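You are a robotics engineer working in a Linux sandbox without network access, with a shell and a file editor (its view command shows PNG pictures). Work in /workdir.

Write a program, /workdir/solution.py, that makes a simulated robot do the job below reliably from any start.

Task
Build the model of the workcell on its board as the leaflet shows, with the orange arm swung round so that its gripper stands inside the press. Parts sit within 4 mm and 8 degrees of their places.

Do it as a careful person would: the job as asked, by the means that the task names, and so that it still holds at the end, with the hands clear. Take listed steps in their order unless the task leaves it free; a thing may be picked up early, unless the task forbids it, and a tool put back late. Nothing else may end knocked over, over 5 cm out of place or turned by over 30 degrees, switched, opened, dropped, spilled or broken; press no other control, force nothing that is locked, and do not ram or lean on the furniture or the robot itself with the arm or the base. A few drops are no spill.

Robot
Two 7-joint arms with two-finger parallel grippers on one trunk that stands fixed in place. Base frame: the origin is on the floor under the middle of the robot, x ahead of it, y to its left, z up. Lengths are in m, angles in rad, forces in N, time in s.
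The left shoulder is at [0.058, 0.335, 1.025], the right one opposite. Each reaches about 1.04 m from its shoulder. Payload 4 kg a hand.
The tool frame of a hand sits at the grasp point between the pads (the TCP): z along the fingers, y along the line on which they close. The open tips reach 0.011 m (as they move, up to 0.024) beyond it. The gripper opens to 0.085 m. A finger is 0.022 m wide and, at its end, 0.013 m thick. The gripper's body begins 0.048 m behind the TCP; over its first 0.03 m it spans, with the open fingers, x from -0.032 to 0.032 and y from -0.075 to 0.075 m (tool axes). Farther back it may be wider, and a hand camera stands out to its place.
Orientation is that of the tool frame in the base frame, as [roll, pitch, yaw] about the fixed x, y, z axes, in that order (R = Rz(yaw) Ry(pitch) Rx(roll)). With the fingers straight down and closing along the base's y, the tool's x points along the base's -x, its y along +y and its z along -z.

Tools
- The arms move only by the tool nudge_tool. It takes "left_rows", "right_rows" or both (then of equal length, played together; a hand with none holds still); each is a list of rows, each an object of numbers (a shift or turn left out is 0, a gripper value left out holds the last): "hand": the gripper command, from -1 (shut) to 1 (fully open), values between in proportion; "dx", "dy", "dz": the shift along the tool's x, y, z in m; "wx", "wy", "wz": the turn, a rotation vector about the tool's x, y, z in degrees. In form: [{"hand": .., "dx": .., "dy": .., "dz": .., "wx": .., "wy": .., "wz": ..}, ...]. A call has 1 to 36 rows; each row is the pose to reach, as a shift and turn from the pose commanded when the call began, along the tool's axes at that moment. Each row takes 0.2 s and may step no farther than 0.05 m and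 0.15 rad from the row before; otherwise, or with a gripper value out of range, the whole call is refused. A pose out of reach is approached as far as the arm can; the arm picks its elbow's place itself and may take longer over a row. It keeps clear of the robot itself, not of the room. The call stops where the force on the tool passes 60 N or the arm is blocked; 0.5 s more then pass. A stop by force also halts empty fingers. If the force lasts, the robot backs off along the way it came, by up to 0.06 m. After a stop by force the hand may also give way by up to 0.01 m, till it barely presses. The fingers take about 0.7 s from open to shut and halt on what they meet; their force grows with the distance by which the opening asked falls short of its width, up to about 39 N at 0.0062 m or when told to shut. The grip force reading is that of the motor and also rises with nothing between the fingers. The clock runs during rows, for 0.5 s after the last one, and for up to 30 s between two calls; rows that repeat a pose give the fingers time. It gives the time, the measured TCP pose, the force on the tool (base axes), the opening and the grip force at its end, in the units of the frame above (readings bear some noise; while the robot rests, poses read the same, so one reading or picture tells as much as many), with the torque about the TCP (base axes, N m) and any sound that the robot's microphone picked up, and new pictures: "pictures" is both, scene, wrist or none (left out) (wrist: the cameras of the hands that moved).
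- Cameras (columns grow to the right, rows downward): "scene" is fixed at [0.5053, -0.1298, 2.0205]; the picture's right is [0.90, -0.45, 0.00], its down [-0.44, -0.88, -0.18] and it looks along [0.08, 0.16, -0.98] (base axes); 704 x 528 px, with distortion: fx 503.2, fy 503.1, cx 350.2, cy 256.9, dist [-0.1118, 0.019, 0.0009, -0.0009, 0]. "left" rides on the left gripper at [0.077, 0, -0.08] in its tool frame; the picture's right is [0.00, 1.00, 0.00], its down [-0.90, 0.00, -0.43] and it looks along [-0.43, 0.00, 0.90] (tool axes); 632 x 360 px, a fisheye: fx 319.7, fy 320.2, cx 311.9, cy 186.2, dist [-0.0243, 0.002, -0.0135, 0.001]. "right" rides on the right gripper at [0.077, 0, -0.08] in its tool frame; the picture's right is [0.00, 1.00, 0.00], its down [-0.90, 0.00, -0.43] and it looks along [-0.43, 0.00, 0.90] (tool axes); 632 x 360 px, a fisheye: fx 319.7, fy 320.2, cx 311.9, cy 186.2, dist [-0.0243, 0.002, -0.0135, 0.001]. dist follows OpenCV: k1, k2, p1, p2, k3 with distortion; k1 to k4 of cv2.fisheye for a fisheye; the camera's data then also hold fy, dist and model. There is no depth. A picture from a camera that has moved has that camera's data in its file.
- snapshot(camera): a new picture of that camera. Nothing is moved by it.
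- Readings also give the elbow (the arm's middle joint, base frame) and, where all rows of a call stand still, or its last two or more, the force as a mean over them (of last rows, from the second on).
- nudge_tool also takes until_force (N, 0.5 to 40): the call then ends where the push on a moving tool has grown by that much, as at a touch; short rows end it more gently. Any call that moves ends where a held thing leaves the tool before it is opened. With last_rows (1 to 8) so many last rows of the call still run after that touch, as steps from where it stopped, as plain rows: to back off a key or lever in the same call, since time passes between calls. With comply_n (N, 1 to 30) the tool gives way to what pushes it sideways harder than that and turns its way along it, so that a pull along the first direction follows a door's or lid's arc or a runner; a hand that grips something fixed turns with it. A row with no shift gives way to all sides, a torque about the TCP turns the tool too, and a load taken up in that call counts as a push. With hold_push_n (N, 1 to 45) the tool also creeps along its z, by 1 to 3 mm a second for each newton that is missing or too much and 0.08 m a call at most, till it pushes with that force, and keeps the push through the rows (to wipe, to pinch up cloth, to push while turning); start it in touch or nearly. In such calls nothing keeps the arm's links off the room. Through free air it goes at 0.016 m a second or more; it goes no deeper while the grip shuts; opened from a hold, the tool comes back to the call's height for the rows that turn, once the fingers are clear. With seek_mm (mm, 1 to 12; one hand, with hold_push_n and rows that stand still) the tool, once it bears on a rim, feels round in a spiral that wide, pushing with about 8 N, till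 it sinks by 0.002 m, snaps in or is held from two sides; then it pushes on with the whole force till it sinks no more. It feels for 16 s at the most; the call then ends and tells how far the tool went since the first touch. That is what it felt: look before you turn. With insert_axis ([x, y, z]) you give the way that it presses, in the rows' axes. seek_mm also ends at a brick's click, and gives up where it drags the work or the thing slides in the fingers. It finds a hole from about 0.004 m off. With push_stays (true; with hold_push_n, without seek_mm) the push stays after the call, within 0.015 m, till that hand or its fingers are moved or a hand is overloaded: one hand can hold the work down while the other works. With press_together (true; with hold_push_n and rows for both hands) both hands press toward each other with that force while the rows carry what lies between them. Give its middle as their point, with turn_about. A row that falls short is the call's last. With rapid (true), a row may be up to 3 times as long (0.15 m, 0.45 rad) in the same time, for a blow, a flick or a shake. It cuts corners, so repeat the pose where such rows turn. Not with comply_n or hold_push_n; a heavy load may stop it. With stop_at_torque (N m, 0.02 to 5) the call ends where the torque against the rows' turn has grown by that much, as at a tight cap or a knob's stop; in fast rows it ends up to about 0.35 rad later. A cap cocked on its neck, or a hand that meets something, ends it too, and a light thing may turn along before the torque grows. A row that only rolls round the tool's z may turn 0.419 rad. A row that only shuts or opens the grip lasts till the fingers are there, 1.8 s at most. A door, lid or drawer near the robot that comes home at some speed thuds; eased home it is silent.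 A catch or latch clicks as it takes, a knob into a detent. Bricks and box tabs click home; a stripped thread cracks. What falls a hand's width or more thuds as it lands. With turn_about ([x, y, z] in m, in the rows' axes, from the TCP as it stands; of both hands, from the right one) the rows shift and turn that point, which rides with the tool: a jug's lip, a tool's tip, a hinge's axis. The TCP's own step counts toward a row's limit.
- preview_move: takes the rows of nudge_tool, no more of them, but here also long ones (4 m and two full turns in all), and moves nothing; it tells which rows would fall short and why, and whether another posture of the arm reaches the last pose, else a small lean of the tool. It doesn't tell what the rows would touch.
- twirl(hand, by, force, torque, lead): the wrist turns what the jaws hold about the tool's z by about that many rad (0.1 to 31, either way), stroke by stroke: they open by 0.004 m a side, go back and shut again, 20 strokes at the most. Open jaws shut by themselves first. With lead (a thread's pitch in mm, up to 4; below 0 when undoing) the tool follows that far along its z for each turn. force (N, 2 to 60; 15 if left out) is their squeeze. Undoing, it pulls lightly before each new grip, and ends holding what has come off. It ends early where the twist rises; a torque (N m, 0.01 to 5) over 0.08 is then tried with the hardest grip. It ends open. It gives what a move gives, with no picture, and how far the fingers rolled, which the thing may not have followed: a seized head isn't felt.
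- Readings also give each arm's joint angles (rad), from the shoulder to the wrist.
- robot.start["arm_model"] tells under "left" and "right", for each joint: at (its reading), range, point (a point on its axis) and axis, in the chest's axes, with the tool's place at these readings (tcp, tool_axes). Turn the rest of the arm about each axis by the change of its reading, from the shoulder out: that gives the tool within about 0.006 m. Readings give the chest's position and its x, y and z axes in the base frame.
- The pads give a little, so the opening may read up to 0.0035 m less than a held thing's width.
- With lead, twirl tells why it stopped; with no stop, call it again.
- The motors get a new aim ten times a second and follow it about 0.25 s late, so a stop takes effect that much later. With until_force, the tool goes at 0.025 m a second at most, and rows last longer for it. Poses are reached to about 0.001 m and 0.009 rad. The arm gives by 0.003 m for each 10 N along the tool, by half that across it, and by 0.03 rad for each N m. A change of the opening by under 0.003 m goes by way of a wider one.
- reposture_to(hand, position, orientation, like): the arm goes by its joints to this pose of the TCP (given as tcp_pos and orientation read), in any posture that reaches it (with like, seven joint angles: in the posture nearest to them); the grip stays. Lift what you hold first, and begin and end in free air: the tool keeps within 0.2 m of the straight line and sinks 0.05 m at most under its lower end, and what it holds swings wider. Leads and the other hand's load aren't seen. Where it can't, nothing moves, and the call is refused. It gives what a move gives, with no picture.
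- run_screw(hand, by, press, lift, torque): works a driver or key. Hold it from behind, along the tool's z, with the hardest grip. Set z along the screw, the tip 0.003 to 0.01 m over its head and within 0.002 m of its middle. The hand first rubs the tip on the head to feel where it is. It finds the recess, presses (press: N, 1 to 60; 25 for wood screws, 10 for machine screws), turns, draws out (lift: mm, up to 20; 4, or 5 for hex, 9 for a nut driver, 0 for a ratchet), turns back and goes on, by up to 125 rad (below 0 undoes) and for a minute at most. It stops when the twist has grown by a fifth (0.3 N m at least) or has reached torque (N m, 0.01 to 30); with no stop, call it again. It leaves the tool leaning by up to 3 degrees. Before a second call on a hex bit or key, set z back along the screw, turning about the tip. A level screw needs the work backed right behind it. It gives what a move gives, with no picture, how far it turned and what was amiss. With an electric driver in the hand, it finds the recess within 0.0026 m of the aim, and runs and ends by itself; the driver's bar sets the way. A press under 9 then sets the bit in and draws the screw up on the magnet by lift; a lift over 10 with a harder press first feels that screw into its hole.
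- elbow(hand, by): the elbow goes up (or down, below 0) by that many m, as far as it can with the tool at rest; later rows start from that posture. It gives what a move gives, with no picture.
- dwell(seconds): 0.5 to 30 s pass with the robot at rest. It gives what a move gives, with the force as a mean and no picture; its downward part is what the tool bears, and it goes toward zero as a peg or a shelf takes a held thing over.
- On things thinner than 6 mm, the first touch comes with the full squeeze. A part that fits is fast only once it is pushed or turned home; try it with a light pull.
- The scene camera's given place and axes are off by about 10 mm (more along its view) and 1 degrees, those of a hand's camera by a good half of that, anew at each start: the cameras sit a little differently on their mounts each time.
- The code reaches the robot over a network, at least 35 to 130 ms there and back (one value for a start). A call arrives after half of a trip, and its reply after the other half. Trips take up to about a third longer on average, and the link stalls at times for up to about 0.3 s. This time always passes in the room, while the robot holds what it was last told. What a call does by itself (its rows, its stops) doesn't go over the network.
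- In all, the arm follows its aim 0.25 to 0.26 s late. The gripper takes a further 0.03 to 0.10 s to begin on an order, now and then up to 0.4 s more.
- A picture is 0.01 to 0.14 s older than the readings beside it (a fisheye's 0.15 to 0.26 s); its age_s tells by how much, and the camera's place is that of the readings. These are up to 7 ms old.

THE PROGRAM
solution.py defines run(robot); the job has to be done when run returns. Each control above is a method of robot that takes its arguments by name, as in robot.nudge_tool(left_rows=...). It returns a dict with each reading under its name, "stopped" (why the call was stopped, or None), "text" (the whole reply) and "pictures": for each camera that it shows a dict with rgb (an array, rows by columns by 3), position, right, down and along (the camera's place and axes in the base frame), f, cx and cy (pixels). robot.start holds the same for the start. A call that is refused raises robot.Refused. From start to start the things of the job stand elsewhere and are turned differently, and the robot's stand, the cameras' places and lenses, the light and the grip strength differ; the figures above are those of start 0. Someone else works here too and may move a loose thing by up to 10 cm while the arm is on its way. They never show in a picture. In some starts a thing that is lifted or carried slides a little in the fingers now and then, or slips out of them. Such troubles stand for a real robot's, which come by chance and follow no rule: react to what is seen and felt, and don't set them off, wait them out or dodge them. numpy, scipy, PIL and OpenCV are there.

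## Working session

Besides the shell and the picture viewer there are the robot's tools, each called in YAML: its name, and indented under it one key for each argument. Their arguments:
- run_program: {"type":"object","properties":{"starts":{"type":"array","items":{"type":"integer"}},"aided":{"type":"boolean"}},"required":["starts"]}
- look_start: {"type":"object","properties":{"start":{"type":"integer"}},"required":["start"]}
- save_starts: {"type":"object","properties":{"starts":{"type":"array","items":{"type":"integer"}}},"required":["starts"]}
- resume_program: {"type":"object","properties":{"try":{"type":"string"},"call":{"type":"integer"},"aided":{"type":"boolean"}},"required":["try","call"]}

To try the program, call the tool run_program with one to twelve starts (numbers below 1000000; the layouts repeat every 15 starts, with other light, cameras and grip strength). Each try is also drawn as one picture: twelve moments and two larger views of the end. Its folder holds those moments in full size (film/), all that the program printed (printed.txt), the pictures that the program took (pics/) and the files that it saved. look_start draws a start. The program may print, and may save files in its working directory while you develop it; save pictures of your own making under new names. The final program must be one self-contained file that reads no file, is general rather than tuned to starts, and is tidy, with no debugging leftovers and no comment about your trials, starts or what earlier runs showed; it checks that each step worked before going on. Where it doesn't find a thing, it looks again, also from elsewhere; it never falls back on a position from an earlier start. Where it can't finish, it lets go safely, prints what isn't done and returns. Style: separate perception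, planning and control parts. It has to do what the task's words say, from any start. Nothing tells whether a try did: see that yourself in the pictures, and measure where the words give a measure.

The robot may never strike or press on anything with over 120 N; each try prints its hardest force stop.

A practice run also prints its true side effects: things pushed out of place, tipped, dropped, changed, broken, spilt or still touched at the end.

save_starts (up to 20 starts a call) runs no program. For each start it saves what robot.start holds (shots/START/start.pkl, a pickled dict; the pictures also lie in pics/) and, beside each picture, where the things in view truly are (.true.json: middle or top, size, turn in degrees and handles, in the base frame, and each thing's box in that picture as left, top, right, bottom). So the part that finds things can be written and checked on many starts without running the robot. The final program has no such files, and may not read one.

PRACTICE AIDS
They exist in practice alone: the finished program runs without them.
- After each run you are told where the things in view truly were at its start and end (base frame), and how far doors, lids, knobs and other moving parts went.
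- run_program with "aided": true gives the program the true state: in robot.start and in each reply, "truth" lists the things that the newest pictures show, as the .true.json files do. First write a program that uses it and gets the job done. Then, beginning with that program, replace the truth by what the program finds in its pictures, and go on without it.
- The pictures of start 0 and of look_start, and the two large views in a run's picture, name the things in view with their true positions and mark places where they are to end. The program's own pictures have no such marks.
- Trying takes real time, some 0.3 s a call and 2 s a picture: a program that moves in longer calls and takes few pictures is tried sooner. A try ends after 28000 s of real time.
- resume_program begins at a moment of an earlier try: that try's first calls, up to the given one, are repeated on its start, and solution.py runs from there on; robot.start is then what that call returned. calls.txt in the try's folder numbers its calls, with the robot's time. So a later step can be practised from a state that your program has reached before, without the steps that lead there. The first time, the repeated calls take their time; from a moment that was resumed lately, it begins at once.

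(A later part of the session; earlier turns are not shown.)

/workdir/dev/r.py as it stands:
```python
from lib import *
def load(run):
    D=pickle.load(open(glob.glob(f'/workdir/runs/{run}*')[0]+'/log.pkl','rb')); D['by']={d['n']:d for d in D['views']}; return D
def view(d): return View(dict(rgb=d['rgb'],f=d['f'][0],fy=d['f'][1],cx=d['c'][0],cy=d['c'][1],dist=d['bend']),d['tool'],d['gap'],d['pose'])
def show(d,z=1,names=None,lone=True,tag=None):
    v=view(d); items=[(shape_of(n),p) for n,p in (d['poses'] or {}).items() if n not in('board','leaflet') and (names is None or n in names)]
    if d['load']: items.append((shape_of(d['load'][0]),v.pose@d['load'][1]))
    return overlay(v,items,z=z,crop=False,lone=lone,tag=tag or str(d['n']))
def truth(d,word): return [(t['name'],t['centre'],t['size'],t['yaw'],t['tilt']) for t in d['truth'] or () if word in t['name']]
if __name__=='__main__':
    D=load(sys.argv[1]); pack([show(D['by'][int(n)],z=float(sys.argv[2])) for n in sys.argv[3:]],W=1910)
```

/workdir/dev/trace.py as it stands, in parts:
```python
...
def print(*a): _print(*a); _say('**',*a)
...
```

```bash
cd /workdir && cp /tmp/keep_solution.py solution.py; grep -h -n '\*\*' runs/01[123]_*/trace.txt /dev/null | cut -c1-160 | head -60; for r in runs/01[123]_*; do echo $r $(grep -c PLAN $r/trace.txt); done; grep -n "seek\|until_force': [35]" runs/013_start31/trace.txt | cut -c1-420 | head -30
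```

```text
16:[ 63 126.9] ** conveyor: fitted, 0.6 mm and 0.0 degrees off
31:[ 85 164.3] ** press: fitted, 0.3 mm and -0.1 degrees off
46:[106 191.5] ** vat: fitted, 0.3 mm and 0.7 degrees off
64:[131 227.4] ** right fence: fitted, 1.4 mm and -0.6 degrees off
79:[151 253.9] ** left fence: fitted, 0.9 mm and -0.2 degrees off
94:[172 281.3] ** pedestal: fitted, 0.7 mm and -0.4 degrees off
112:[196 335.1] ** arm: fitted, 0.4 mm and -0.5 degrees off
130:[219 384.7] ** forearm: fitted, 0.7 mm and -1.5 degrees off
147:[240 413.2] ** gripper: it does not sit in its place
152:[284 477.7] ** gripper: no way to grip it was found
153:[285 511.8] ** Not fitted: gripper, crown, cabinet
19:[ 66 128.0] ** conveyor: fitted, 0.5 mm and 0.1 degrees off
35:[ 89 177.1] ** press: fitted, 0.4 mm and -0.6 degrees off
50:[110 204.6] ** vat: fitted, 0.6 mm and -0.0 degrees off
65:[133 236.9] ** right fence: fitted, 0.7 mm and 0.3 degrees off
86:[161 281.9] ** left fence: it does not sit in its place
108:[194 324.2] ** left fence: fitted, 0.7 mm and 0.1 degrees off
123:[215 352.1] ** pedestal: fitted, 0.4 mm and 0.1 degrees off
140:[238 384.6] ** arm: fitted, 0.2 mm and 0.1 degrees off
173:[272 458.7] ** forearm: fitted, 1.6 mm and 0.7 degrees off
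190:[293 487.2] ** gripper: fitted, 0.9 mm and -0.0 degrees off
207:[314 518.6] ** crown: fitted, 0.1 mm and -0.1 degrees off
224:[335 543.5] ** cabinet: fitted, 0.2 mm and 0.2 degrees off
225:[336 546.8] ** The model is built.
16:[ 63 125.0] ** conveyor: fitted, 0.5 mm and -0.3 degrees off
35:[ 89 177.2] ** press: fitted, 0.9 mm and -0.2 degrees off
51:[112 205.1] ** vat: fitted, 0.6 mm and -0.2 degrees off
66:[135 237.8] ** right fence: fitted, 1.3 mm and -0.2 degrees off
88:[165 290.7] ** left fence: fitted, 1.0 mm and -0.2 degrees off
103:[186 317.9] ** pedestal: fitted, 0.7 mm and 0.0 degrees off
120:[209 350.4] ** arm: fitted, 0.2 mm and 1.0 degrees off
137:[231 378.1] ** forearm: fitted, 0.7 mm and 0.5 degrees off
154:[252 406.2] ** gripper: it does not sit in its place
159:[296 467.1] ** gripper: no way to grip it was found
160:[297 501.7] ** Not fitted: gripper, crown, cabinet
717:[195 401.8] ** pedestal: the arm fell short
719:[198 409.1] ** pedestal: the arm fell short
733:[222 467.3] ** arm: the arm fell short
737:[224 469.4] ** arm: the arm fell short
741:[226 471.4] ** arm: the arm fell short
745:[228 473.5] ** arm: the arm fell short
749:[230 475.6] ** arm: the arm fell short
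753:[232 477.6] ** arm: the arm fell short
757:[234 479.8] ** arm: the arm fell short
761:[236 482.8] ** arm: the arm fell short
765:[238 484.9] ** arm: the arm fell short
769:[240 487.0] ** arm: the arm fell short
773:[242 489.1] ** arm: the arm fell short
777:[244 491.3] ** arm: the arm fell short
778:[244 491.3] ** Stopped: the arm could not be fitted
781:[246 493.4] ** Not fitted: arm, forearm, gripper, crown, cabinet
687:[357 702.5] ** pedestal: it is out of place
689:[357 702.5] ** arm: it is out of place
690:[357 702.5] ** ~~~^^^^^^^^^^^^^
692:[375 679.5] ** pedestal: it is out of place
694:[375 679.5] ** arm: it is out of place
695:[375 679.5] ** ~~~^^^^^^^^^^^^^
129:[302 463.1] ** gripper: it does not go in
144:[327 495.6] ** gripper: it does not show in its place
179:[390 589.6] ** The model is built.
runs/011_start0 9
runs/011_start3 12
runs/011_start5 9
runs/012_start11 19
runs/012_start12 12
runs/012_start14 12
runs/012_start19 0
runs/012_start2 0
runs/012_start9 0
runs/013_start19 12
runs/013_start2 12
runs/013_start26 9
runs/013_start31 11
runs/013_start9 4
9:[ 58 117.6]   call {'until_force': 5} [682.6 -47.7 804.8] F [0.5, -0.3, -0.1] M [-0.04, -0.02, 0.0] gap 0.042 stopped in row 6 (right hand): the force on the tool changed by as much as was asked; the commanded pose now lies on the row's line, as far along as the tool got
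10:[ 59 126.5]   call {'hold_push_n': 8, 'seek_mm': 4} [680.8 -48.9 798.5] F [-1.6, -1.3, 1.9] M [-0.06, -0.03, 0.11] gap 0.042 the right tool went since the first touch: [-0.0008, -0.0011, -0.0037] | stopped in row 6 (right hand): it sank and bears again, or is held from two sides; the commanded pose is now the measured one
19:[ 81 161.5]   call {'until_force': 5} [639.5 237.7 824.4] F [-1.3, 0.9, -0.3] M [0.09, -0.06, 0.01] gap 0.0438 stopped in row 8 (left hand): the force on the tool changed by as much as was asked; the commanded pose now lies on the row's line, as far along as the tool got
28:[102 189.5]   call {'until_force': 5} [747.9 236.  828.3] F [0.6, 0.3, -1.4] M [0.07, 0.0, 0.0] gap 0.05 stopped in row 6 (left hand): the force on the tool changed by as much as was asked; the commanded pose now lies on the row's line, as far along as the tool got
29:[103 207.1]   call {'hold_push_n': 8, 'seek_mm': 4} [747.9 238.6 825.1] F [-5.2, -6.4, 7.4] M [-0.27, 0.27, 0.48] gap 0.05 the left tool went since the first touch: [0.0007, 0.0023, 0.0006]
40:[130 243.5]   call {'until_force': 5} [778.7  67.1 841.5] F [0.2, -0.2, 0.3] M [-0.01, -0.01, 0.01] gap 0.0045 stopped in row 8 (left hand): the force on the tool changed by as much as was asked; the commanded pose now lies on the row's line, as far along as the tool got
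51:[156 281.2]   call {'until_force': 5} [780.3 151.6 842.8] F [-0.7, -0.3, 0.7] M [-0.01, 0.0, 0.0] gap 0.0041 stopped in row 9 (left hand): the force on the tool changed by as much as was asked; the commanded pose now lies on the row's line, as far along as the tool got
62:[181 315.2]   call {'until_force': 5} [638.8  75.8 779.7] F [-0.1, 0.5, -1.4] M [0.05, 0.02, 0.02] gap 0.0441 stopped in row 8 (left hand): the force on the tool changed by as much as was asked; the commanded pose now lies on the row's line, as far along as the tool got
75:[207 354.8]   call {'until_force': 5} [638.6  80.1 836. ] F [-0.5, 0.0, 0.6] M [-0.03, 0.01, 0.02] gap 0.018 stopped in row 14 (right hand): the force on the tool changed by as much as was asked; the commanded pose now lies on the row's line, as far along as the tool got
86:[229 385.4]   call {'until_force': 5} [638.5  87.1 852.6] F [-0.1, -0.2, -0.3] M [-0.03, 0.03, 0.01] gap 0.02 stopped in row 12 (right hand): the force on the tool changed by as much as was asked; the commanded pose now lies on the row's line, as far along as the tool got
87:[230 402.6]   call {'hold_push_n': 8, 'seek_mm': 4} [641.1  88.1 854.5] F [-3.8, -0.2, 7.3] M [0.01, 0.2, -0.01] gap 0.02 the right tool went since the first touch: [0.0021, 0.0006, 0.0005]
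93:[237 410.2]   call {'until_force': 5} [638.3  86.3 868.2] F [0.9, 1.3, 0.9] M [0.04, 0.0, 0.02] gap 0.02 stopped in row 6 (right hand): the force on the tool changed by as much as was asked; the commanded pose now lies on the row's line, as far along as the tool got
94:[238 428.6]   call {'hold_push_n': 8, 'seek_mm': 4} [637.8  87.3 853.5] F [-3.5, 2.1, 8.6] M [0.03, 0.07, 0.0] gap 0.02 the right tool went since the first touch: [0.0005, -0.0005, 0.0]
105:[259 459.4]   call {'until_force': 3} [636.8 173.5 857. ] F [-0.3, -0.6, -0.5] M [0.0, -0.02, -0.02] gap 0.0182 
106:[260 460.2]   call {'until_force': 5} [638.5 173.8 856. ] F [-0.7, 1.0, 0.6] M [-0.01, -0.02, 0.0] gap 0.0182 
122:[287 497.4]   call {'until_force': 5} [639.  237.5 882.3] F [-1.0, 0.5, 0.5] M [-0.02, 0.0, 0.0] gap 0.0539 stopped in row 8 (left hand): the force on the tool changed by as much as was asked; the commanded pose now lies on the row's line, as far along as the tool got
138:[314 527.5]   call {'until_force': 5} [638.3 237.4 908.1] F [-0.4, -0.4, 0.8] M [0.05, 0.03, 0.01] gap 0.024 stopped in row 7 (left hand): the force on the tool changed by as much as was asked; the commanded pose now lies on the row's line, as far along as the tool got
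```

```bash
cd /workdir && grep -n -A75 "PLAN gripper" runs/013_start19/trace.txt | cut -c1-230 | head -130
```

```text
90:[244 387.3] PLAN gripper right c1.7 w18 s[0. 0. 8.] tw0 lean25 h86>90 r683>712 final True
91-[248 394.6]   fit refit _take gripper 0.91/329 [-0.59  0.36 -0.09  0.01  0.    0.41]
92-[249 397.2]   call {'until_force': 7} [ 747.6 -248.5  769.7] F [-0.3, -0.4, -0.1] M [0.0, 0.02, 0.01] gap 0.0398 
93-[252 399.4] load gripper 0.76 gap 17.9 [-0.94  0.49  0.45  0.06 -0.02 -0.42] in tool [-4.57 -0.15 29.8 ]
94-[257 407.9]   fit refit _measure forearm 0.46/28 [ 0.02  0.12 -0.01 -0.   -0.    0.11]
95-[257 407.9]  measure [ 2.22  1.81 27.14  0.09  0.18 -0.13] ERR [ 0.12 -0.95 -1.31] tilt 2.6/3
96-[260 410.7]   fit refit _measure forearm 0.66/44 [-0.25  0.04  0.   -0.   -0.    0.15]
97-[260 410.7]  measure [-1.31 -0.7  15.62  0.1   0.21 -0.11] ERR [ 0.08 -0.43 -0.82] tilt 2.6/3
98-[263 413.0]   fit refit _measure forearm 0.53/36 [-0.01  0.03 -0.   -0.    0.   -0.05]
99-[263 413.0]  measure [-0.71  0.24 16.21  0.02  0.2  -0.12] ERR [ 0.76 -0.45 -1.28] tilt 2.7/3
100-[263 413.0]  seated tool [639.82 178.36 857.19]
101-[264 415.7]   call {'until_force': 3} [641.3 177.2 860.5] F [1.5, 1.2, 1.0] M [0.07, 0.01, -0.02] gap 0.0179 stopped in row 8 (right hand): the force on the tool changed by as much as was asked; the commanded pose now lies on 
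102-[267 418.2]   fit refit _measure forearm 0.79/34 [ 0.2  -0.25  0.03  0.01  0.   -0.61]
103-[267 418.2]  measure [-0.6  -0.8  19.73  0.03  0.13  0.34] ERR [ 0.79 -0.76 -0.72] tilt 2.7/3
104-[270 420.6]   fit refit _measure forearm 0.68/19 [ 0.01  0.07 -0.01 -0.    0.   -0.02]
105-[270 420.6]  measure [ 0.45  0.83 16.34  0.    0.11  0.8 ] ERR [ 0.61 -1.06 -1.13] tilt 2.7/3
106-[270 420.6]  seated tool [641.95 176.68 857.36]
107-[271 423.2]   call {'until_force': 3} [640.5 178.6 861.3] F [-0.4, 0.3, 2.1] M [0.05, 0.0, 0.01] gap 0.0179 stopped in row 8 (right hand): the force on the tool changed by as much as was asked; the commanded pose now lies on t
108-[274 425.6]   fit refit _measure forearm 0.70/20 [-0.05  0.08 -0.01 -0.   -0.    0.23]
109-[274 425.6]  measure [ 0.43 -0.43 18.52 -0.02  0.07  0.77] ERR [ 0.19 -0.23 -0.98] tilt 2.7/3
110-[274 425.6]  seated tool [640.   177.93 858.18]
111-[275 429.4]   call {'until_force': 3} [640.7 177.7 861.5] F [0.4, 0.7, 1.9] M [0.04, -0.03, 0.0] gap 0.0179 stopped in row 13 (right hand): the force on the tool changed by as much as was asked; the commanded pose now lies on 
112-[278 431.8]   fit refit _measure forearm 0.95/22 [ 0.03 -0.21  0.04  0.01 -0.   -0.3 ]
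113-[278 431.8]  measure [ 1.18 -0.24 20.26  0.2   0.07 -0.87] ERR [ 0.45 -0.27 -1.05] tilt 2.5/3
114-[281 434.9]   fit refit _measure forearm 0.74/23 [ 0.07  0.1  -0.02 -0.    0.   -0.2 ]
115-[281 434.9]  measure [-1.87  0.84 15.27  0.18  0.05  1.85] ERR [ 0.15 -0.1  -1.08] tilt 2.5/3
116-[284 437.3]   fit refit _measure forearm 0.62/21 [ 0.01 -0.06  0.01  0.   -0.   -0.17]
117-[284 437.3]  measure [-1.13 -0.63 15.54  0.2   0.05  1.85] ERR [ 0.17 -0.64 -0.79] tilt 2.5/3
118-[287 439.6]   fit refit _measure forearm 0.71/17 [ 0.    0.08 -0.01 -0.   -0.   -0.11]
119-[287 439.6]  measure [ 0.09  0.74 15.62  0.07 -0.01  1.33] ERR [-0.12 -0.17 -0.81] tilt 2.6/3
120-[287 439.6]  seated tool [641.65 177.66 857.18]
121-[288 442.0]   call {'until_force': 3} [642.6 176.7 863.1] F [-1.0, 2.6, 2.5] M [0.04, 0.04, 0.0] gap 0.0179 stopped in row 8 (right hand): the force on the tool changed by as much as was asked; the commanded pose now lies on t
122-[291 444.2]   fit refit _measure forearm 0.67/27 [-0.01 -0.09  0.01  0.   -0.    0.11]
123-[291 444.2]  measure [ 1.06 -0.72 19.53  0.19  0.04  1.84] ERR [ 0.36 -0.74 -0.8 ] tilt 2.5/3
124-[294 447.6]   fit refit _measure forearm 0.80/35 [-0.04 -0.03  0.01  0.   -0.    0.07]
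125-[294 447.6]  measure [-0.79  0.77 14.97  0.04  0.17 -1.46] ERR [ 0.35 -0.25 -0.46] tilt 2.7/3
126-[294 447.6]  seated tool [640.87 176.93 857.23]
127-[295 450.2]   call {'until_force': 3} [641.  177.8 861.2] F [-0.7, 0.7, 1.5] M [0.08, 0.0, 0.0] gap 0.0179 stopped in row 8 (right hand): the force on the tool changed by as much as was asked; the commanded pose now lies on th
128-[300 460.8]   call {'until_force': 3} [ 749.3 -251.2  768.8] F [-0.1, 0.1, 1.1] M [0.0, 0.01, -0.02] gap 0.0179 stopped in row 7 (right hand): the force on the tool changed by as much as was asked; the commanded pose now lies 
129-[302 463.1] ** gripper: it does not go in
130:[302 463.1] PLAN gripper right c2.7 w18 s[0. 0. 8.] tw0 lean-20 h-93>-90 r684>730 final True
131-[306 470.6]   fit refit _take gripper 0.84/393 [ 0.5   0.49 -0.54 -0.18  0.02  0.13]
132-[307 473.1]   call {'until_force': 7} [ 750.2 -251.5  769.4] F [-1.2, 1.1, 0.2] M [0.04, 0.0, 0.0] gap 0.0399 
133-[310 475.2] load gripper 0.55 gap 18.0 [-1.08 -0.95  0.01  0.02 -0.01 -0.94] in tool [ 2.43  1.7  31.36]
134-[315 483.9]   fit refit _measure forearm 0.70/236 [ 0.33 -0.23  0.07 -0.    0.   -0.19]
135-[315 483.9]  measure [-6.1  -3.14 27.8   0.18  0.15  0.15] ERR [-0.28  0.61 -0.47] tilt 2.5/2
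136-[318 487.0]   fit refit _measure forearm 0.77/207 [-0.25 -0.34  0.05 -0.02  0.    0.08]
137-[318 487.0]  measure [-2.1  -0.04 15.28  0.26  0.01  0.15] ERR [-0.68  0.36 -0.92] tilt 2.4/2
138-[321 489.4]   fit refit _measure forearm 0.80/204 [ 0.31 -0.29  0.15 -0.    0.01  0.17]
139-[321 489.4]  measure [-0.62  0.59 14.3   0.19  0.07  0.16] ERR [-0.16  0.7  -0.8 ] tilt 2.5/2
140-[321 489.4]  seated tool [643.8  175.61 857.8 ]
141-[322 491.5]   call {'until_force': 3} [641.7 175.6 860.4] F [0.3, 1.0, 1.1] M [0.06, 0.01, 0.0] gap 0.018 
142-[323 492.2]   call {'until_force': 5} [641.6 175.2 862.1] F [0.6, 0.1, -0.1] M [0.04, -0.01, 0.0] gap 0.018 
143-[327 495.6] check gripper False 1
144-[327 495.6] ** gripper: it does not show in its place
145-[334 508.4] check gripper True 2 [ 0.9  -1.6  -1.02 -3.22 -0.01 -0.18] ERR [-0.45  7.74 -9.18] tilt 5.9/18
146-[334 508.4] PLAN crown left c0.1 w54 s[ 0.  0. 11.] tw0 lean0 h-9>0 r657>610 final True
147-[338 515.7]   fit refit _take crown 0.94/260 [-0.73 -0.48 -0.68  0.   -0.06  0.22]
148-[339 518.4]   call {'until_force': 7} [703.2 451.9 762.2] F [0.3, -0.3, 0.0] M [0.02, -0.02, 0.05] gap 0.0765 
149-[342 521.1] load crown 0.84 gap 54.0 [ 0.38 -0.76  0.51 -0.02  0.02 -0.11] in tool [ 0.53  0.44 22.48]
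150-[347 527.3]   fit refit _measure press 0.45/137 [-0.1  -0.06 -0.01  0.01 -0.01  0.26]
151-[347 527.3]  measure [ 1.24  0.81 23.73 -0.42  0.08 -0.06] ERR [-0.62 -0.35 -0.27] tilt 0.4/0
152-[350 530.4]   fit refit _measure press 0.52/124 [ 0.12  0.02 -0.03  0.    0.   -0.14]
153-[350 530.4]  measure [ 0.7  -0.13 13.63 -0.43  0.1   0.08] ERR [-0.03 -0.27 -0.4 ] tilt 0.4/0
154-[350 530.4]  seated tool [638.1  237.63 880.87]
155-[351 533.5]   call {'until_force': 5} [639.  237.9 881.6] F [0.2, 0.3, 1.0] M [0.03, 0.03, -0.03] gap 0.054 stopped in row 9 (left hand): the force on the tool changed by as much as was asked; the commanded pose now lies on th
156-[355 536.6] check crown True 1 [-0.57 -0.24  0.09  0.    0.    0.02] ERR [-0.32 -0.45  0.06] tilt 0.2/0
157-[355 536.6] PLAN cabinet left c0.2 w24 s[ 0.  0. 26.] tw0 lean-0 h4>-0 r557>618 final True
158-[359 541.4]   fit refit _take cabinet 0.91/161 [ 0.97 -0.23  0.16 -0.06 -0.04 -0.57]
159-[360 544.7]   call {'until_force': 7} [606.3 403.4 780.4] F [1.1, -0.1, 0.7] M [-0.03, -0.03, -0.01] gap 0.0453 
160-[363 546.9] load cabinet 0.77 gap 24.0 [-0.77 -1.16  0.    0.01 -0.01  0.3 ] in tool [ 2.04  0.45 40.4 ]
161-[368 552.8]   fit refit _measure crown 0.83/155 [-0.32  0.02 -0.03 -0.   -0.01  0.22]
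162-[368 552.8]  measure [-0.43 -1.04 21.71 -0.21  0.13 -0.08] ERR [-1.1  -0.4  -0.71] tilt 0.2/0
163-[371 556.2]   fit refit _measure crown 0.88/154 [ 0.25  0.18 -0.13 -0.    0.   -0.12]
164-[371 556.2]  measure [-0.68  0.72 10.76 -0.26  0.18  0.07] ERR [-0.08 -0.44 -0.8 ] tilt 0.3/0
165-[371 556.2]  seated tool [636.88 239.68 910.44]
166-[372 558.5]   call {'until_force': 5} [638.1 238.9 910. ] F [-1.3, 0.3, 4.0] M [0.08, 0.15, -0.01] gap 0.024 
167-[376 562.1] check cabinet True 1 [ 0.82  0.03  0.11 -0.01  0.03 -0.1 ] ERR [-0.64 -0.21 -0.44] tilt 0.2/0
168-[389 584.3]   fit unsettled inspect cabinet 0.90/307 [ 0.2   0.53 -0.09 -0.13 -0.24  0.12]
169-[389 584.3]   fit unsettled inspect crown 0.96/446 [ 0.5   0.41 -0.1  -0.21 -0.    0.15]
170-[389 584.3]   fit unsettled inspect gripper 0.49/397 [ 0.45 -0.15 -0.05  0.01  0.03 -0.19]
171-[389 584.3]   fit unsettled inspect forearm 0.77/507 [-0.88  1.27 -0.41 -0.79 -0.25  0.06]
172-[389 584.3]   fit unsettled inspect arm 0.89/261 [-0.18  0.27  0.55 -0.57 -0.05 -0.24]
173-[389 584.3]   fit unsettled inspect pedestal 0.72/160 [ 0.11  0.67  0.92 -0.32 -0.04  0.21]
174-[389 584.3]   fit unsettled inspect fence 0.93/629 [ 0.07 -0.25  0.47 -0.02 -0.82 -0.7 ]
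175-[389 584.3]   fit unsettled inspect fence 0.91/906 [-0.27 -0.07  1.14  0.02 -0.76 -0.53]
176-[389 584.3]   fit unsettled inspect vat 0.90/589 [-0.14  0.53 -0.24  0.15  0.09 -0.08]
177-[389 584.3]   fit unsettled inspect press 0.69/295 [ 0.17  0.38  0.54 -0.2  -0.19  0.46]
178-[389 584.3]   fit unsettled inspect conveyor 0.95/692 [ 0.37 -0.87  0.38 -1.05  0.04  0.01]
179-[390 589.6] ** The model is built.
```

```bash
cd /workdir && grep -n '\*\*\|refit _take' runs/013_start2/trace.txt runs/013_start26/trace.txt runs/013_start31/trace.txt| cut -c1-160; cd dev; python - <<'E'
from r import *
D=load('013_start19')
ns=[n for n in D['by'] if 250<n<345]; print(ns)
for n in ns:
    d=D['by'][n]; print(n,truth(d,'gripper'),truth(d,'forearm'))
E
```

```text
runs/013_start2/trace.txt:3:[ 46 102.7]   fit refit _take conveyor 0.92/577 [-0.49  0.15  1.3   0.01  0.15 -0.13]
runs/013_start2/trace.txt:13:[ 69 154.3]   fit refit _take press 0.71/350 [-0.48 -1.12  0.25  0.08 -0.05 -0.34]
runs/013_start2/trace.txt:29:[100 197.2]   fit refit _take vat 0.70/168 [-1.71 -1.39  0.54  0.03  0.05  0.12]
runs/013_start2/trace.txt:43:[125 233.8]   fit refit _take fence 0.97/79 [-1.52 -0.54  0.02 -0.02 -0.01 -0.4 ]
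runs/013_start2/trace.txt:59:[157 294.9]   fit refit _take fence 0.98/132 [-1.01  0.37  0.14  0.03  0.1  -0.06]
runs/013_start2/trace.txt:72:[189 344.8]   fit refit _take pedestal 0.73/194 [-0.    1.4   0.66  0.   -0.01 -0.03]
runs/013_start2/trace.txt:84:[207 369.9] ** pedestal: it does not show in its place
runs/013_start2/trace.txt:87:[219 390.3]   fit refit _take arm 0.75/218 [-0.06 -1.02  0.11 -0.03 -0.01  0.61]
runs/013_start2/trace.txt:106:[251 433.4]   fit refit _take forearm 0.73/291 [ 0.44 -0.18  0.22  0.    0.02 -0.02]
runs/013_start2/trace.txt:120:[273 469.6]   fit refit _take gripper 0.92/331 [-1.57 -0.57 -0.87 -0.12 -0.02  0.01]
runs/013_start2/trace.txt:135:[294 495.6] ** gripper: it does not show in its place
runs/013_start2/trace.txt:138:[305 516.9]   fit refit _take crown 0.93/273 [-0.49 -0.98 -0.6   0.01 -0.13  0.02]
runs/013_start2/trace.txt:157:[329 546.9] ** crown: it does not show in its place
runs/013_start2/trace.txt:161:[338 556.5]   fit refit _take crown 0.61/212 [-1.94  0.65  0.28 -0.01  0.01 -0.71]
runs/013_start2/trace.txt:176:[364 601.5]   fit refit _take cabinet 0.85/167 [ 0.06 -1.28 -0.03  0.03 -0.04  0.17]
runs/013_start2/trace.txt:196:[391 637.4] ** cabinet: it does not show in its place
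runs/013_start2/trace.txt:210:[411 669.8] ** The model is built.
runs/013_start26/trace.txt:3:[ 45  97.5]   fit refit _take conveyor 0.90/620 [ 0.54  0.21  0.46  0.    0.1  -0.29]
runs/013_start26/trace.txt:13:[ 68 146.4]   fit refit _take press 0.61/314 [-0.94 -0.19 -0.09 -0.01 -0.08 -0.12]
runs/013_start26/trace.txt:24:[ 94 196.8]   fit refit _take vat 0.73/237 [-0.31 -0.28  0.42  0.01 -0.12  0.35]
runs/013_start26/trace.txt:33:[117 229.5]   fit refit _take fence 0.89/82 [-0.48  0.83  0.04  0.    0.01 -1.07]
runs/013_start26/trace.txt:44:[144 266.3]   fit refit _take fence 0.97/98 [ 0.49  0.86 -0.06  0.01 -0.04 -0.  ]
runs/013_start26/trace.txt:55:[171 306.8]   fit refit _take pedestal 0.72/212 [ 0.63  2.22 -0.09  0.01 -0.04  0.94]
runs/013_start26/trace.txt:69:[203 345.2]   fit refit _take arm 0.71/224 [ 0.15 -1.1   0.05 -0.04  0.01 -0.89]
runs/013_start26/trace.txt:80:[225 375.5]   fit refit _take forearm 0.77/306 [-0.46 -0.4  -0.36 -0.01  0.    0.11]
runs/013_start26/trace.txt:93:[249 433.5]   fit refit _take gripper 0.81/371 [ 0.31 -0.49 -0.17 -0.    0.01 -0.5 ]
runs/013_start26/trace.txt:98:[258 446.0] ** Traceback (most recent call last):
runs/013_start26/trace.txt:115:    r=old(self,*a,**k); after(self,r,*a,**k); return r
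runs/013_start31/trace.txt:3:[ 45  99.0]   fit refit _take conveyor 0.85/606 [-0.88 -0.3   0.04 -0.06  0.03 -0.3 ]
runs/013_start31/trace.txt:13:[ 68 143.0]   fit refit _take press 0.73/331 [ 0.53 -0.6  -0.42  0.04 -0.1  -0.16]
runs/013_start31/trace.txt:22:[ 89 171.6]   fit refit _take vat 0.71/245 [-1.72 -1.51  0.14 -0.01 -0.11  0.13]
runs/013_start31/trace.txt:32:[112 219.0]   fit refit _take fence 0.93/86 [ 0.95  0.15  0.01 -0.   -0.01 -2.75]
runs/013_start31/trace.txt:43:[138 255.4]   fit refit _take fence 0.97/96 [-2.21 -0.65  0.15 -0.   -0.    0.05]
runs/013_start31/trace.txt:54:[165 294.5]   fit refit _take pedestal 0.62/208 [ 1.29  1.06 -0.43  0.02  0.    0.15]
runs/013_start31/trace.txt:65:[191 330.7]   fit refit _take arm 0.81/216 [ 0.74 -1.8   0.16 -0.03 -0.   -1.9 ]
runs/013_start31/trace.txt:78:[216 365.4]   fit refit _take forearm 0.72/280 [ 0.1  -1.54  0.04 -0.01 -0.01  0.12]
runs/013_start31/trace.txt:97:[246 439.7]   fit refit _take gripper 0.86/369 [-1.02 -0.67 -0.06  0.04 -0.02 -0.05]
runs/013_start31/trace.txt:109:[268 474.2]   fit refit _take crown 0.90/289 [-1.04 -0.64  1.31 -0.03  0.08  0.11]
runs/013_start31/trace.txt:125:[295 505.5]   fit refit _take cabinet 0.87/167 [-2.19  0.24  0.27 -0.04  0.06  0.82]
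runs/013_start31/trace.txt:151:[332 560.5] ** The model is built.
[252, 257, 260, 263, 267, 270, 274, 278, 281, 284, 287, 291, 294, 306, 310, 315, 318, 321, 327, 331, 334, 338, 342]
252 [('model gripper', [0.751, -0.207, 0.747], [0.086, 0.036, 0.013], -94.0, 0)] [('orange model forearm', [0.639, 0.13, 0.833], [0.126, 0.02, 0.017], -90.0, 2)]
257 [('model gripper', [0.642, 0.221, 0.86], [0.086, 0.036, 0.013], -90.0, 3)] [('orange model forearm', [0.639, 0.13, 0.833], [0.126, 0.02, 0.017], -90.0, 2)]
260 [('model gripper', [0.638, 0.218, 0.848], [0.086, 0.036, 0.013], -90.0, 3)] [('orange model forearm', [0.639, 0.13, 0.833], [0.126, 0.02, 0.017], -90.0, 2)]
263 [('model gripper', [0.638, 0.219, 0.849], [0.086, 0.036, 0.013], -90.0, 3)] [('orange model forearm', [0.639, 0.13, 0.833], [0.126, 0.02, 0.017], -90.0, 2)]
267 [('model gripper', [0.639, 0.218, 0.852], [0.086, 0.036, 0.013], -90.0, 3)] [('orange model forearm', [0.64, 0.131, 0.833], [0.126, 0.02, 0.017], -91.0, 3)]
270 [('model gripper', [0.64, 0.22, 0.849], [0.086, 0.036, 0.013], -89.0, 3)] [('orange model forearm', [0.64, 0.131, 0.833], [0.126, 0.02, 0.017], -91.0, 3)]
274 [('model gripper', [0.64, 0.218, 0.851], [0.086, 0.036, 0.013], -89.0, 3)] [('orange model forearm', [0.64, 0.131, 0.833], [0.126, 0.02, 0.017], -91.0, 3)]
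278 [('model gripper', [0.642, 0.218, 0.853], [0.086, 0.036, 0.013], -91.0, 3)] [('orange model forearm', [0.64, 0.131, 0.833], [0.126, 0.02, 0.017], -91.0, 3)]
281 [('model gripper', [0.638, 0.219, 0.848], [0.086, 0.036, 0.013], -88.0, 3)] [('orange model forearm', [0.64, 0.131, 0.833], [0.126, 0.02, 0.017], -91.0, 3)]
284 [('model gripper', [0.639, 0.218, 0.848], [0.086, 0.036, 0.013], -88.0, 3)] [('orange model forearm', [0.64, 0.131, 0.833], [0.126, 0.02, 0.017], -91.0, 3)]
287 [('model gripper', [0.641, 0.219, 0.848], [0.086, 0.036, 0.013], -88.0, 3)] [('orange model forearm', [0.64, 0.131, 0.833], [0.126, 0.02, 0.017], -91.0, 3)]
291 [('model gripper', [0.641, 0.218, 0.852], [0.086, 0.036, 0.013], -88.0, 3)] [('orange model forearm', [0.64, 0.131, 0.833], [0.126, 0.02, 0.017], -91.0, 3)]
294 [('model gripper', [0.641, 0.219, 0.847], [0.086, 0.036, 0.013], -91.0, 3)] [('orange model forearm', [0.64, 0.131, 0.833], [0.126, 0.02, 0.017], -91.0, 3)]
306 [('model gripper', [0.751, -0.209, 0.746], [0.086, 0.036, 0.013], -93.0, 0)] [('orange model forearm', [0.64, 0.131, 0.833], [0.126, 0.02, 0.017], -91.0, 3)]
310 [('model gripper', [0.752, -0.209, 0.747], [0.086, 0.036, 0.013], -92.0, 0)] [('orange model forearm', [0.64, 0.131, 0.833], [0.126, 0.02, 0.017], -91.0, 3)]
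315 [('model gripper', [0.636, 0.214, 0.86], [0.086, 0.036, 0.013], -88.0, 2)] [('orange model forearm', [0.64, 0.131, 0.833], [0.126, 0.02, 0.017], -91.0, 3)]
318 [('model gripper', [0.64, 0.217, 0.848], [0.086, 0.036, 0.013], -88.0, 2)] [('orange model forearm', [0.64, 0.131, 0.833], [0.126, 0.02, 0.017], -91.0, 3)]
321 [('model gripper', [0.641, 0.217, 0.847], [0.086, 0.036, 0.013], -88.0, 2)] [('orange model forearm', [0.64, 0.131, 0.833], [0.126, 0.02, 0.017], -91.0, 3)]
327 [('model gripper', [0.643, 0.208, 0.838], [0.086, 0.036, 0.013], -90.0, 18)] [('orange model forearm', [0.64, 0.131, 0.832], [0.126, 0.02, 0.017], -91.0, 4)]
331 [('model gripper', [0.643, 0.208, 0.838], [0.086, 0.036, 0.013], -90.0, 18)] [('orange model forearm', [0.64, 0.131, 0.832], [0.126, 0.02, 0.017], -91.0, 4)]
334 [('model gripper', [0.643, 0.208, 0.838], [0.086, 0.036, 0.013], -90.0, 18)] [('orange model forearm', [0.64, 0.131, 0.832], [0.126, 0.02, 0.017], -91.0, 4)]
338 [('model gripper', [0.643, 0.208, 0.838], [0.086, 0.036, 0.013], -90.0, 18)] [('orange model forearm', [0.64, 0.131, 0.832], [0.126, 0.02, 0.017], -91.0, 4)]
342 [('model gripper', [0.643, 0.208, 0.838], [0.086, 0.036, 0.013], -90.0, 18)] [('orange model forearm', [0.64, 0.131, 0.832], [0.126, 0.02, 0.017], -91.0, 4)]
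```

```bash
cd /workdir/dev; python r.py 013_start19 1.5 263 321 327 331 && echo ok
```

```text
ok
```

View /workdir/v/a.png

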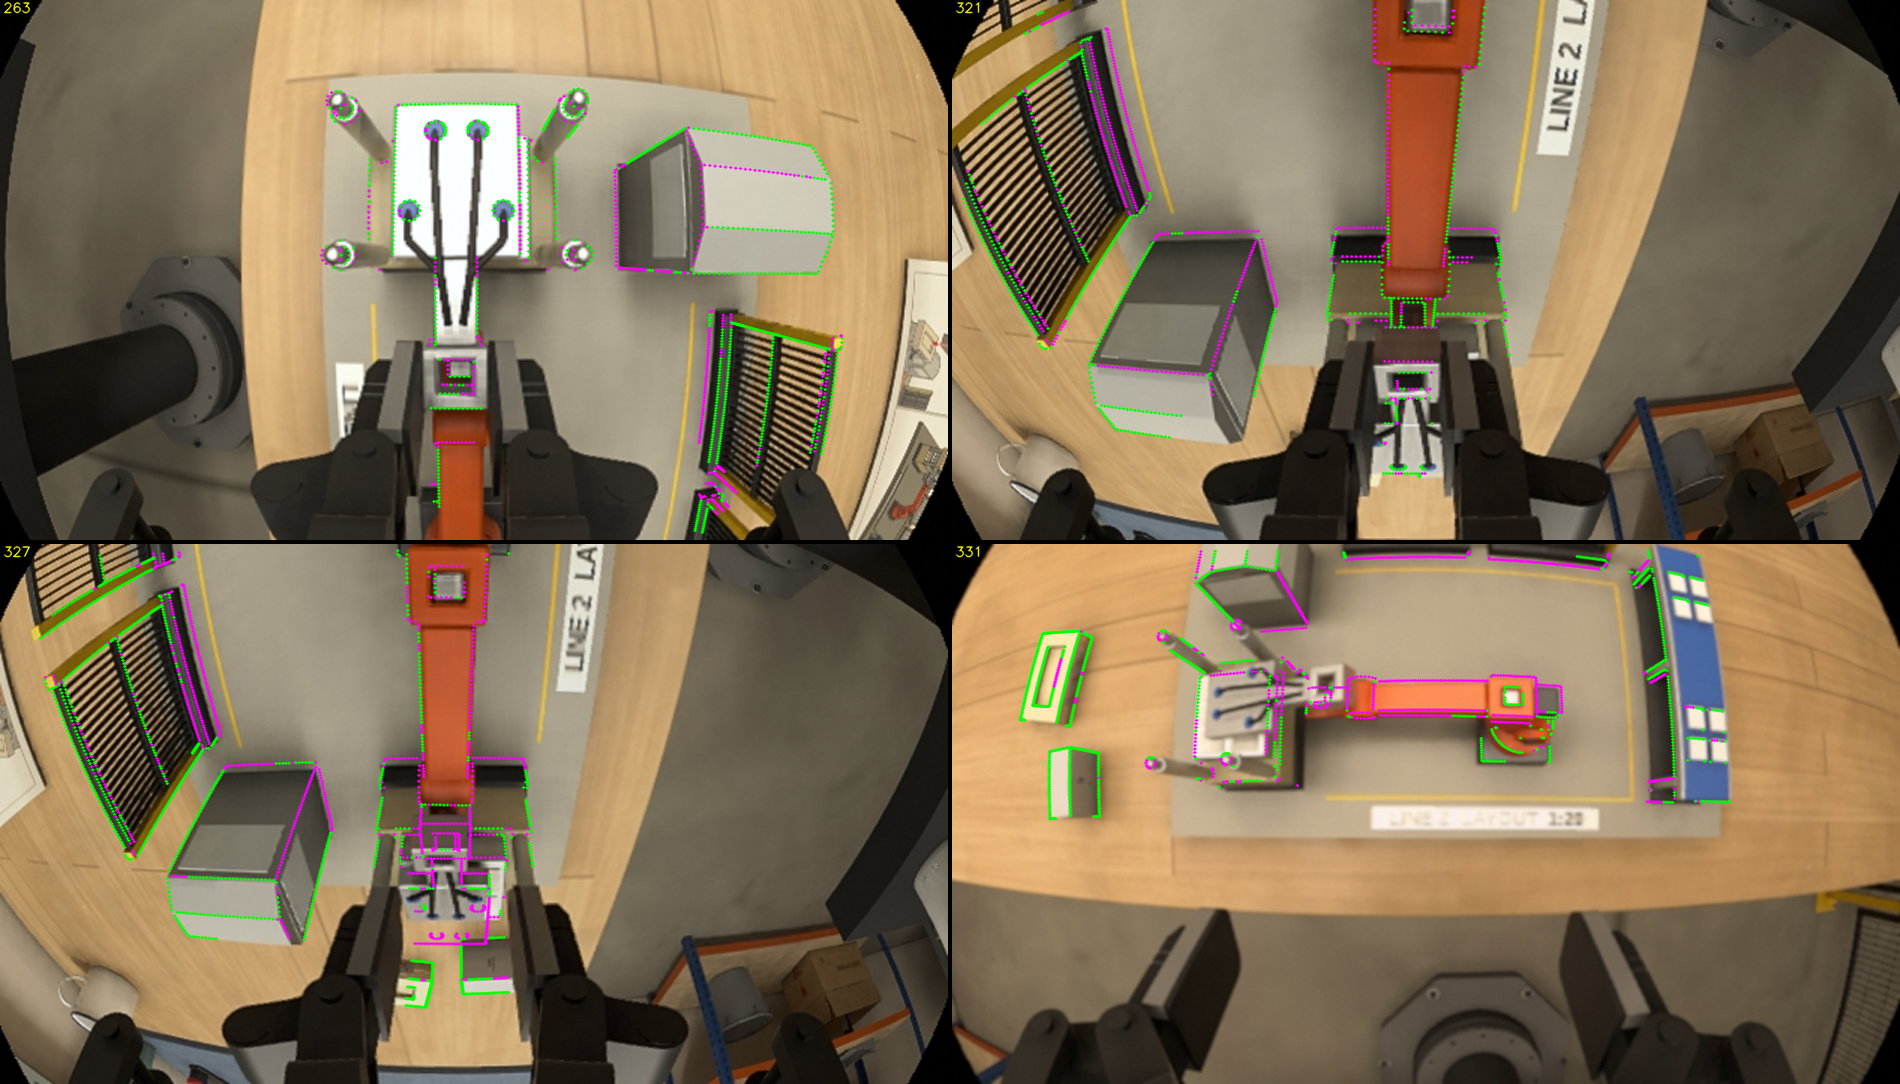

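```bash
cd /workdir && cat > solution.py <<'E'
import numpy as np
def run(robot):
    robot.dwell(seconds=0.5)
    for c in ('right','scene'):
        r=robot.snapshot(camera=c)
        print([(t['name'],t['centre'],t['yaw'],t['tilt']) for t in r.get('truth') or () if 'arm' in t['name'] or 'gripper' in t['name'] or 'pedestal' in t['name']])
E
```

```text
(no output)
```

resume_program:
  try: "013_start19"
  call: 264
  aided: true

```text
start 19: the program ran to its end; ended at 399 s after 3 calls; force stops 0; side effects: none; picture: runs/016_start19/film.png
truly, at the start (base frame, m): model press middle [0.695, 0.365, 0.8], turned -102.0 degrees; model press crown middle [0.704, 0.452, 0.75], turned -100.0 degrees; model cabinet middle [0.609, 0.404, 0.76], turned -87.0 degrees; model vat middle [0.705, 0.54, 0.789], turned -100.0 degrees; model conveyor middle [0.776, -0.33, 0.767], turned -70.0 degrees; model fence middle [0.844, 0.449, 0.79], turned -120.0 degrees; model fence middle [0.837, -0.171, 0.79], turned -88.0 degrees; model pedestal middle [0.558, -0.146, 0.761], turned -97.0 degrees; orange model arm middle [0.583, -0.223, 0.777], turned -76.0 degrees; orange model forearm middle [0.687, -0.171, 0.748], turned -82.0 degrees; model gripper middle [0.751, -0.207, 0.746], turned -93.0 degrees; layout board middle [0.685, 0.11, 0.747], turned -90.0 degrees
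truly, at the end (base frame, m): model press middle [0.639, 0.238, 0.806], turned -90.0 degrees; model press crown middle [0.704, 0.452, 0.75], turned -100.0 degrees; model cabinet middle [0.609, 0.404, 0.76], turned -87.0 degrees; model vat middle [0.747, 0.238, 0.795], turned -90.0 degrees; model conveyor middle [0.685, -0.048, 0.773], turned -90.0 degrees; model fence middle [0.78, 0.145, 0.796], turned 90.0 degrees; model fence middle [0.78, 0.042, 0.8], turned -89.0 degrees; model pedestal middle [0.639, 0.075, 0.767], turned -90.0 degrees; orange model arm middle [0.722, 0.053, 0.767], turned -148.0 degrees; orange model forearm middle [0.687, -0.171, 0.748], turned -82.0 degrees; model gripper middle [0.751, -0.207, 0.746], turned -93.0 degrees; layout board middle [0.685, 0.11, 0.747], turned -90.0 degrees; model leaflet middle [1.044, 0.005, 0.873], turned -95.0 degrees
[('model pedestal', [0.639, 0.075, 0.767], -90.0, 0), ('orange model arm', [0.722, 0.053, 0.767], -148.0, 115), ('orange model forearm', [0.687, -0.171, 0.748], -82.0, 0), ('model gripper', [0.751, -0.207, 0.746], -93.0, 0)]
[('model pedestal', [0.639, 0.075, 0.767], -90.0, 0), ('orange model arm', [0.722, 0.053, 0.767], -148.0, 115), ('orange model forearm', [0.687, -0.171, 0.748], -82.0, 0), ('model gripper', [0.751, -0.207, 0.746], -93.0, 0)]
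```

resume_program:
  try: "013_start19"
  call: 322
  aided: true

```text
start 19: the program ran to its end; ended at 474 s after 3 calls; force stops 0; side effects: none; picture: runs/017_start19/film.png
truly, at the start (base frame, m): model press middle [0.695, 0.365, 0.8], turned -102.0 degrees; model press crown middle [0.704, 0.452, 0.75], turned -100.0 degrees; model cabinet middle [0.609, 0.404, 0.76], turned -87.0 degrees; model vat middle [0.705, 0.54, 0.789], turned -100.0 degrees; model conveyor middle [0.776, -0.33, 0.767], turned -70.0 degrees; model fence middle [0.844, 0.449, 0.79], turned -120.0 degrees; model fence middle [0.837, -0.171, 0.79], turned -88.0 degrees; model pedestal middle [0.558, -0.146, 0.761], turned -97.0 degrees; orange model arm middle [0.583, -0.223, 0.777], turned -76.0 degrees; orange model forearm middle [0.687, -0.171, 0.748], turned -82.0 degrees; model gripper middle [0.751, -0.207, 0.746], turned -93.0 degrees; layout board middle [0.685, 0.11, 0.747], turned -90.0 degrees
truly, at the end (base frame, m): model press middle [0.639, 0.238, 0.806], turned -90.0 degrees; model press crown middle [0.704, 0.452, 0.75], turned -100.0 degrees; model cabinet middle [0.609, 0.404, 0.76], turned -87.0 degrees; model vat middle [0.747, 0.238, 0.795], turned -90.0 degrees; model conveyor middle [0.685, -0.048, 0.773], turned -90.0 degrees; model fence middle [0.78, 0.145, 0.796], turned 90.0 degrees; model fence middle [0.78, 0.042, 0.8], turned -89.0 degrees; model pedestal middle [0.639, 0.075, 0.767], turned -90.0 degrees; orange model arm middle [0.722, 0.053, 0.767], turned -148.0 degrees; orange model forearm middle [0.687, -0.171, 0.748], turned -82.0 degrees; model gripper middle [0.752, -0.206, 0.746], turned -93.0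 degrees; layout board middle [0.685, 0.11, 0.747], turned -90.0 degrees; model leaflet middle [1.044, 0.005, 0.873], turned -95.0 degrees
[('model pedestal', [0.639, 0.075, 0.767], -90.0, 0), ('orange model arm', [0.722, 0.053, 0.767], -148.0, 115), ('orange model forearm', [0.687, -0.171, 0.748], -82.0, 0), ('model gripper', [0.752, -0.206, 0.746], -93.0, 0)]
[('model pedestal', [0.639, 0.075, 0.767], -90.0, 0), ('orange model arm', [0.722, 0.053, 0.767], -148.0, 115), ('orange model forearm', [0.687, -0.171, 0.748], -82.0, 0), ('model gripper', [0.752, -0.206, 0.746], -93.0, 0)]
```

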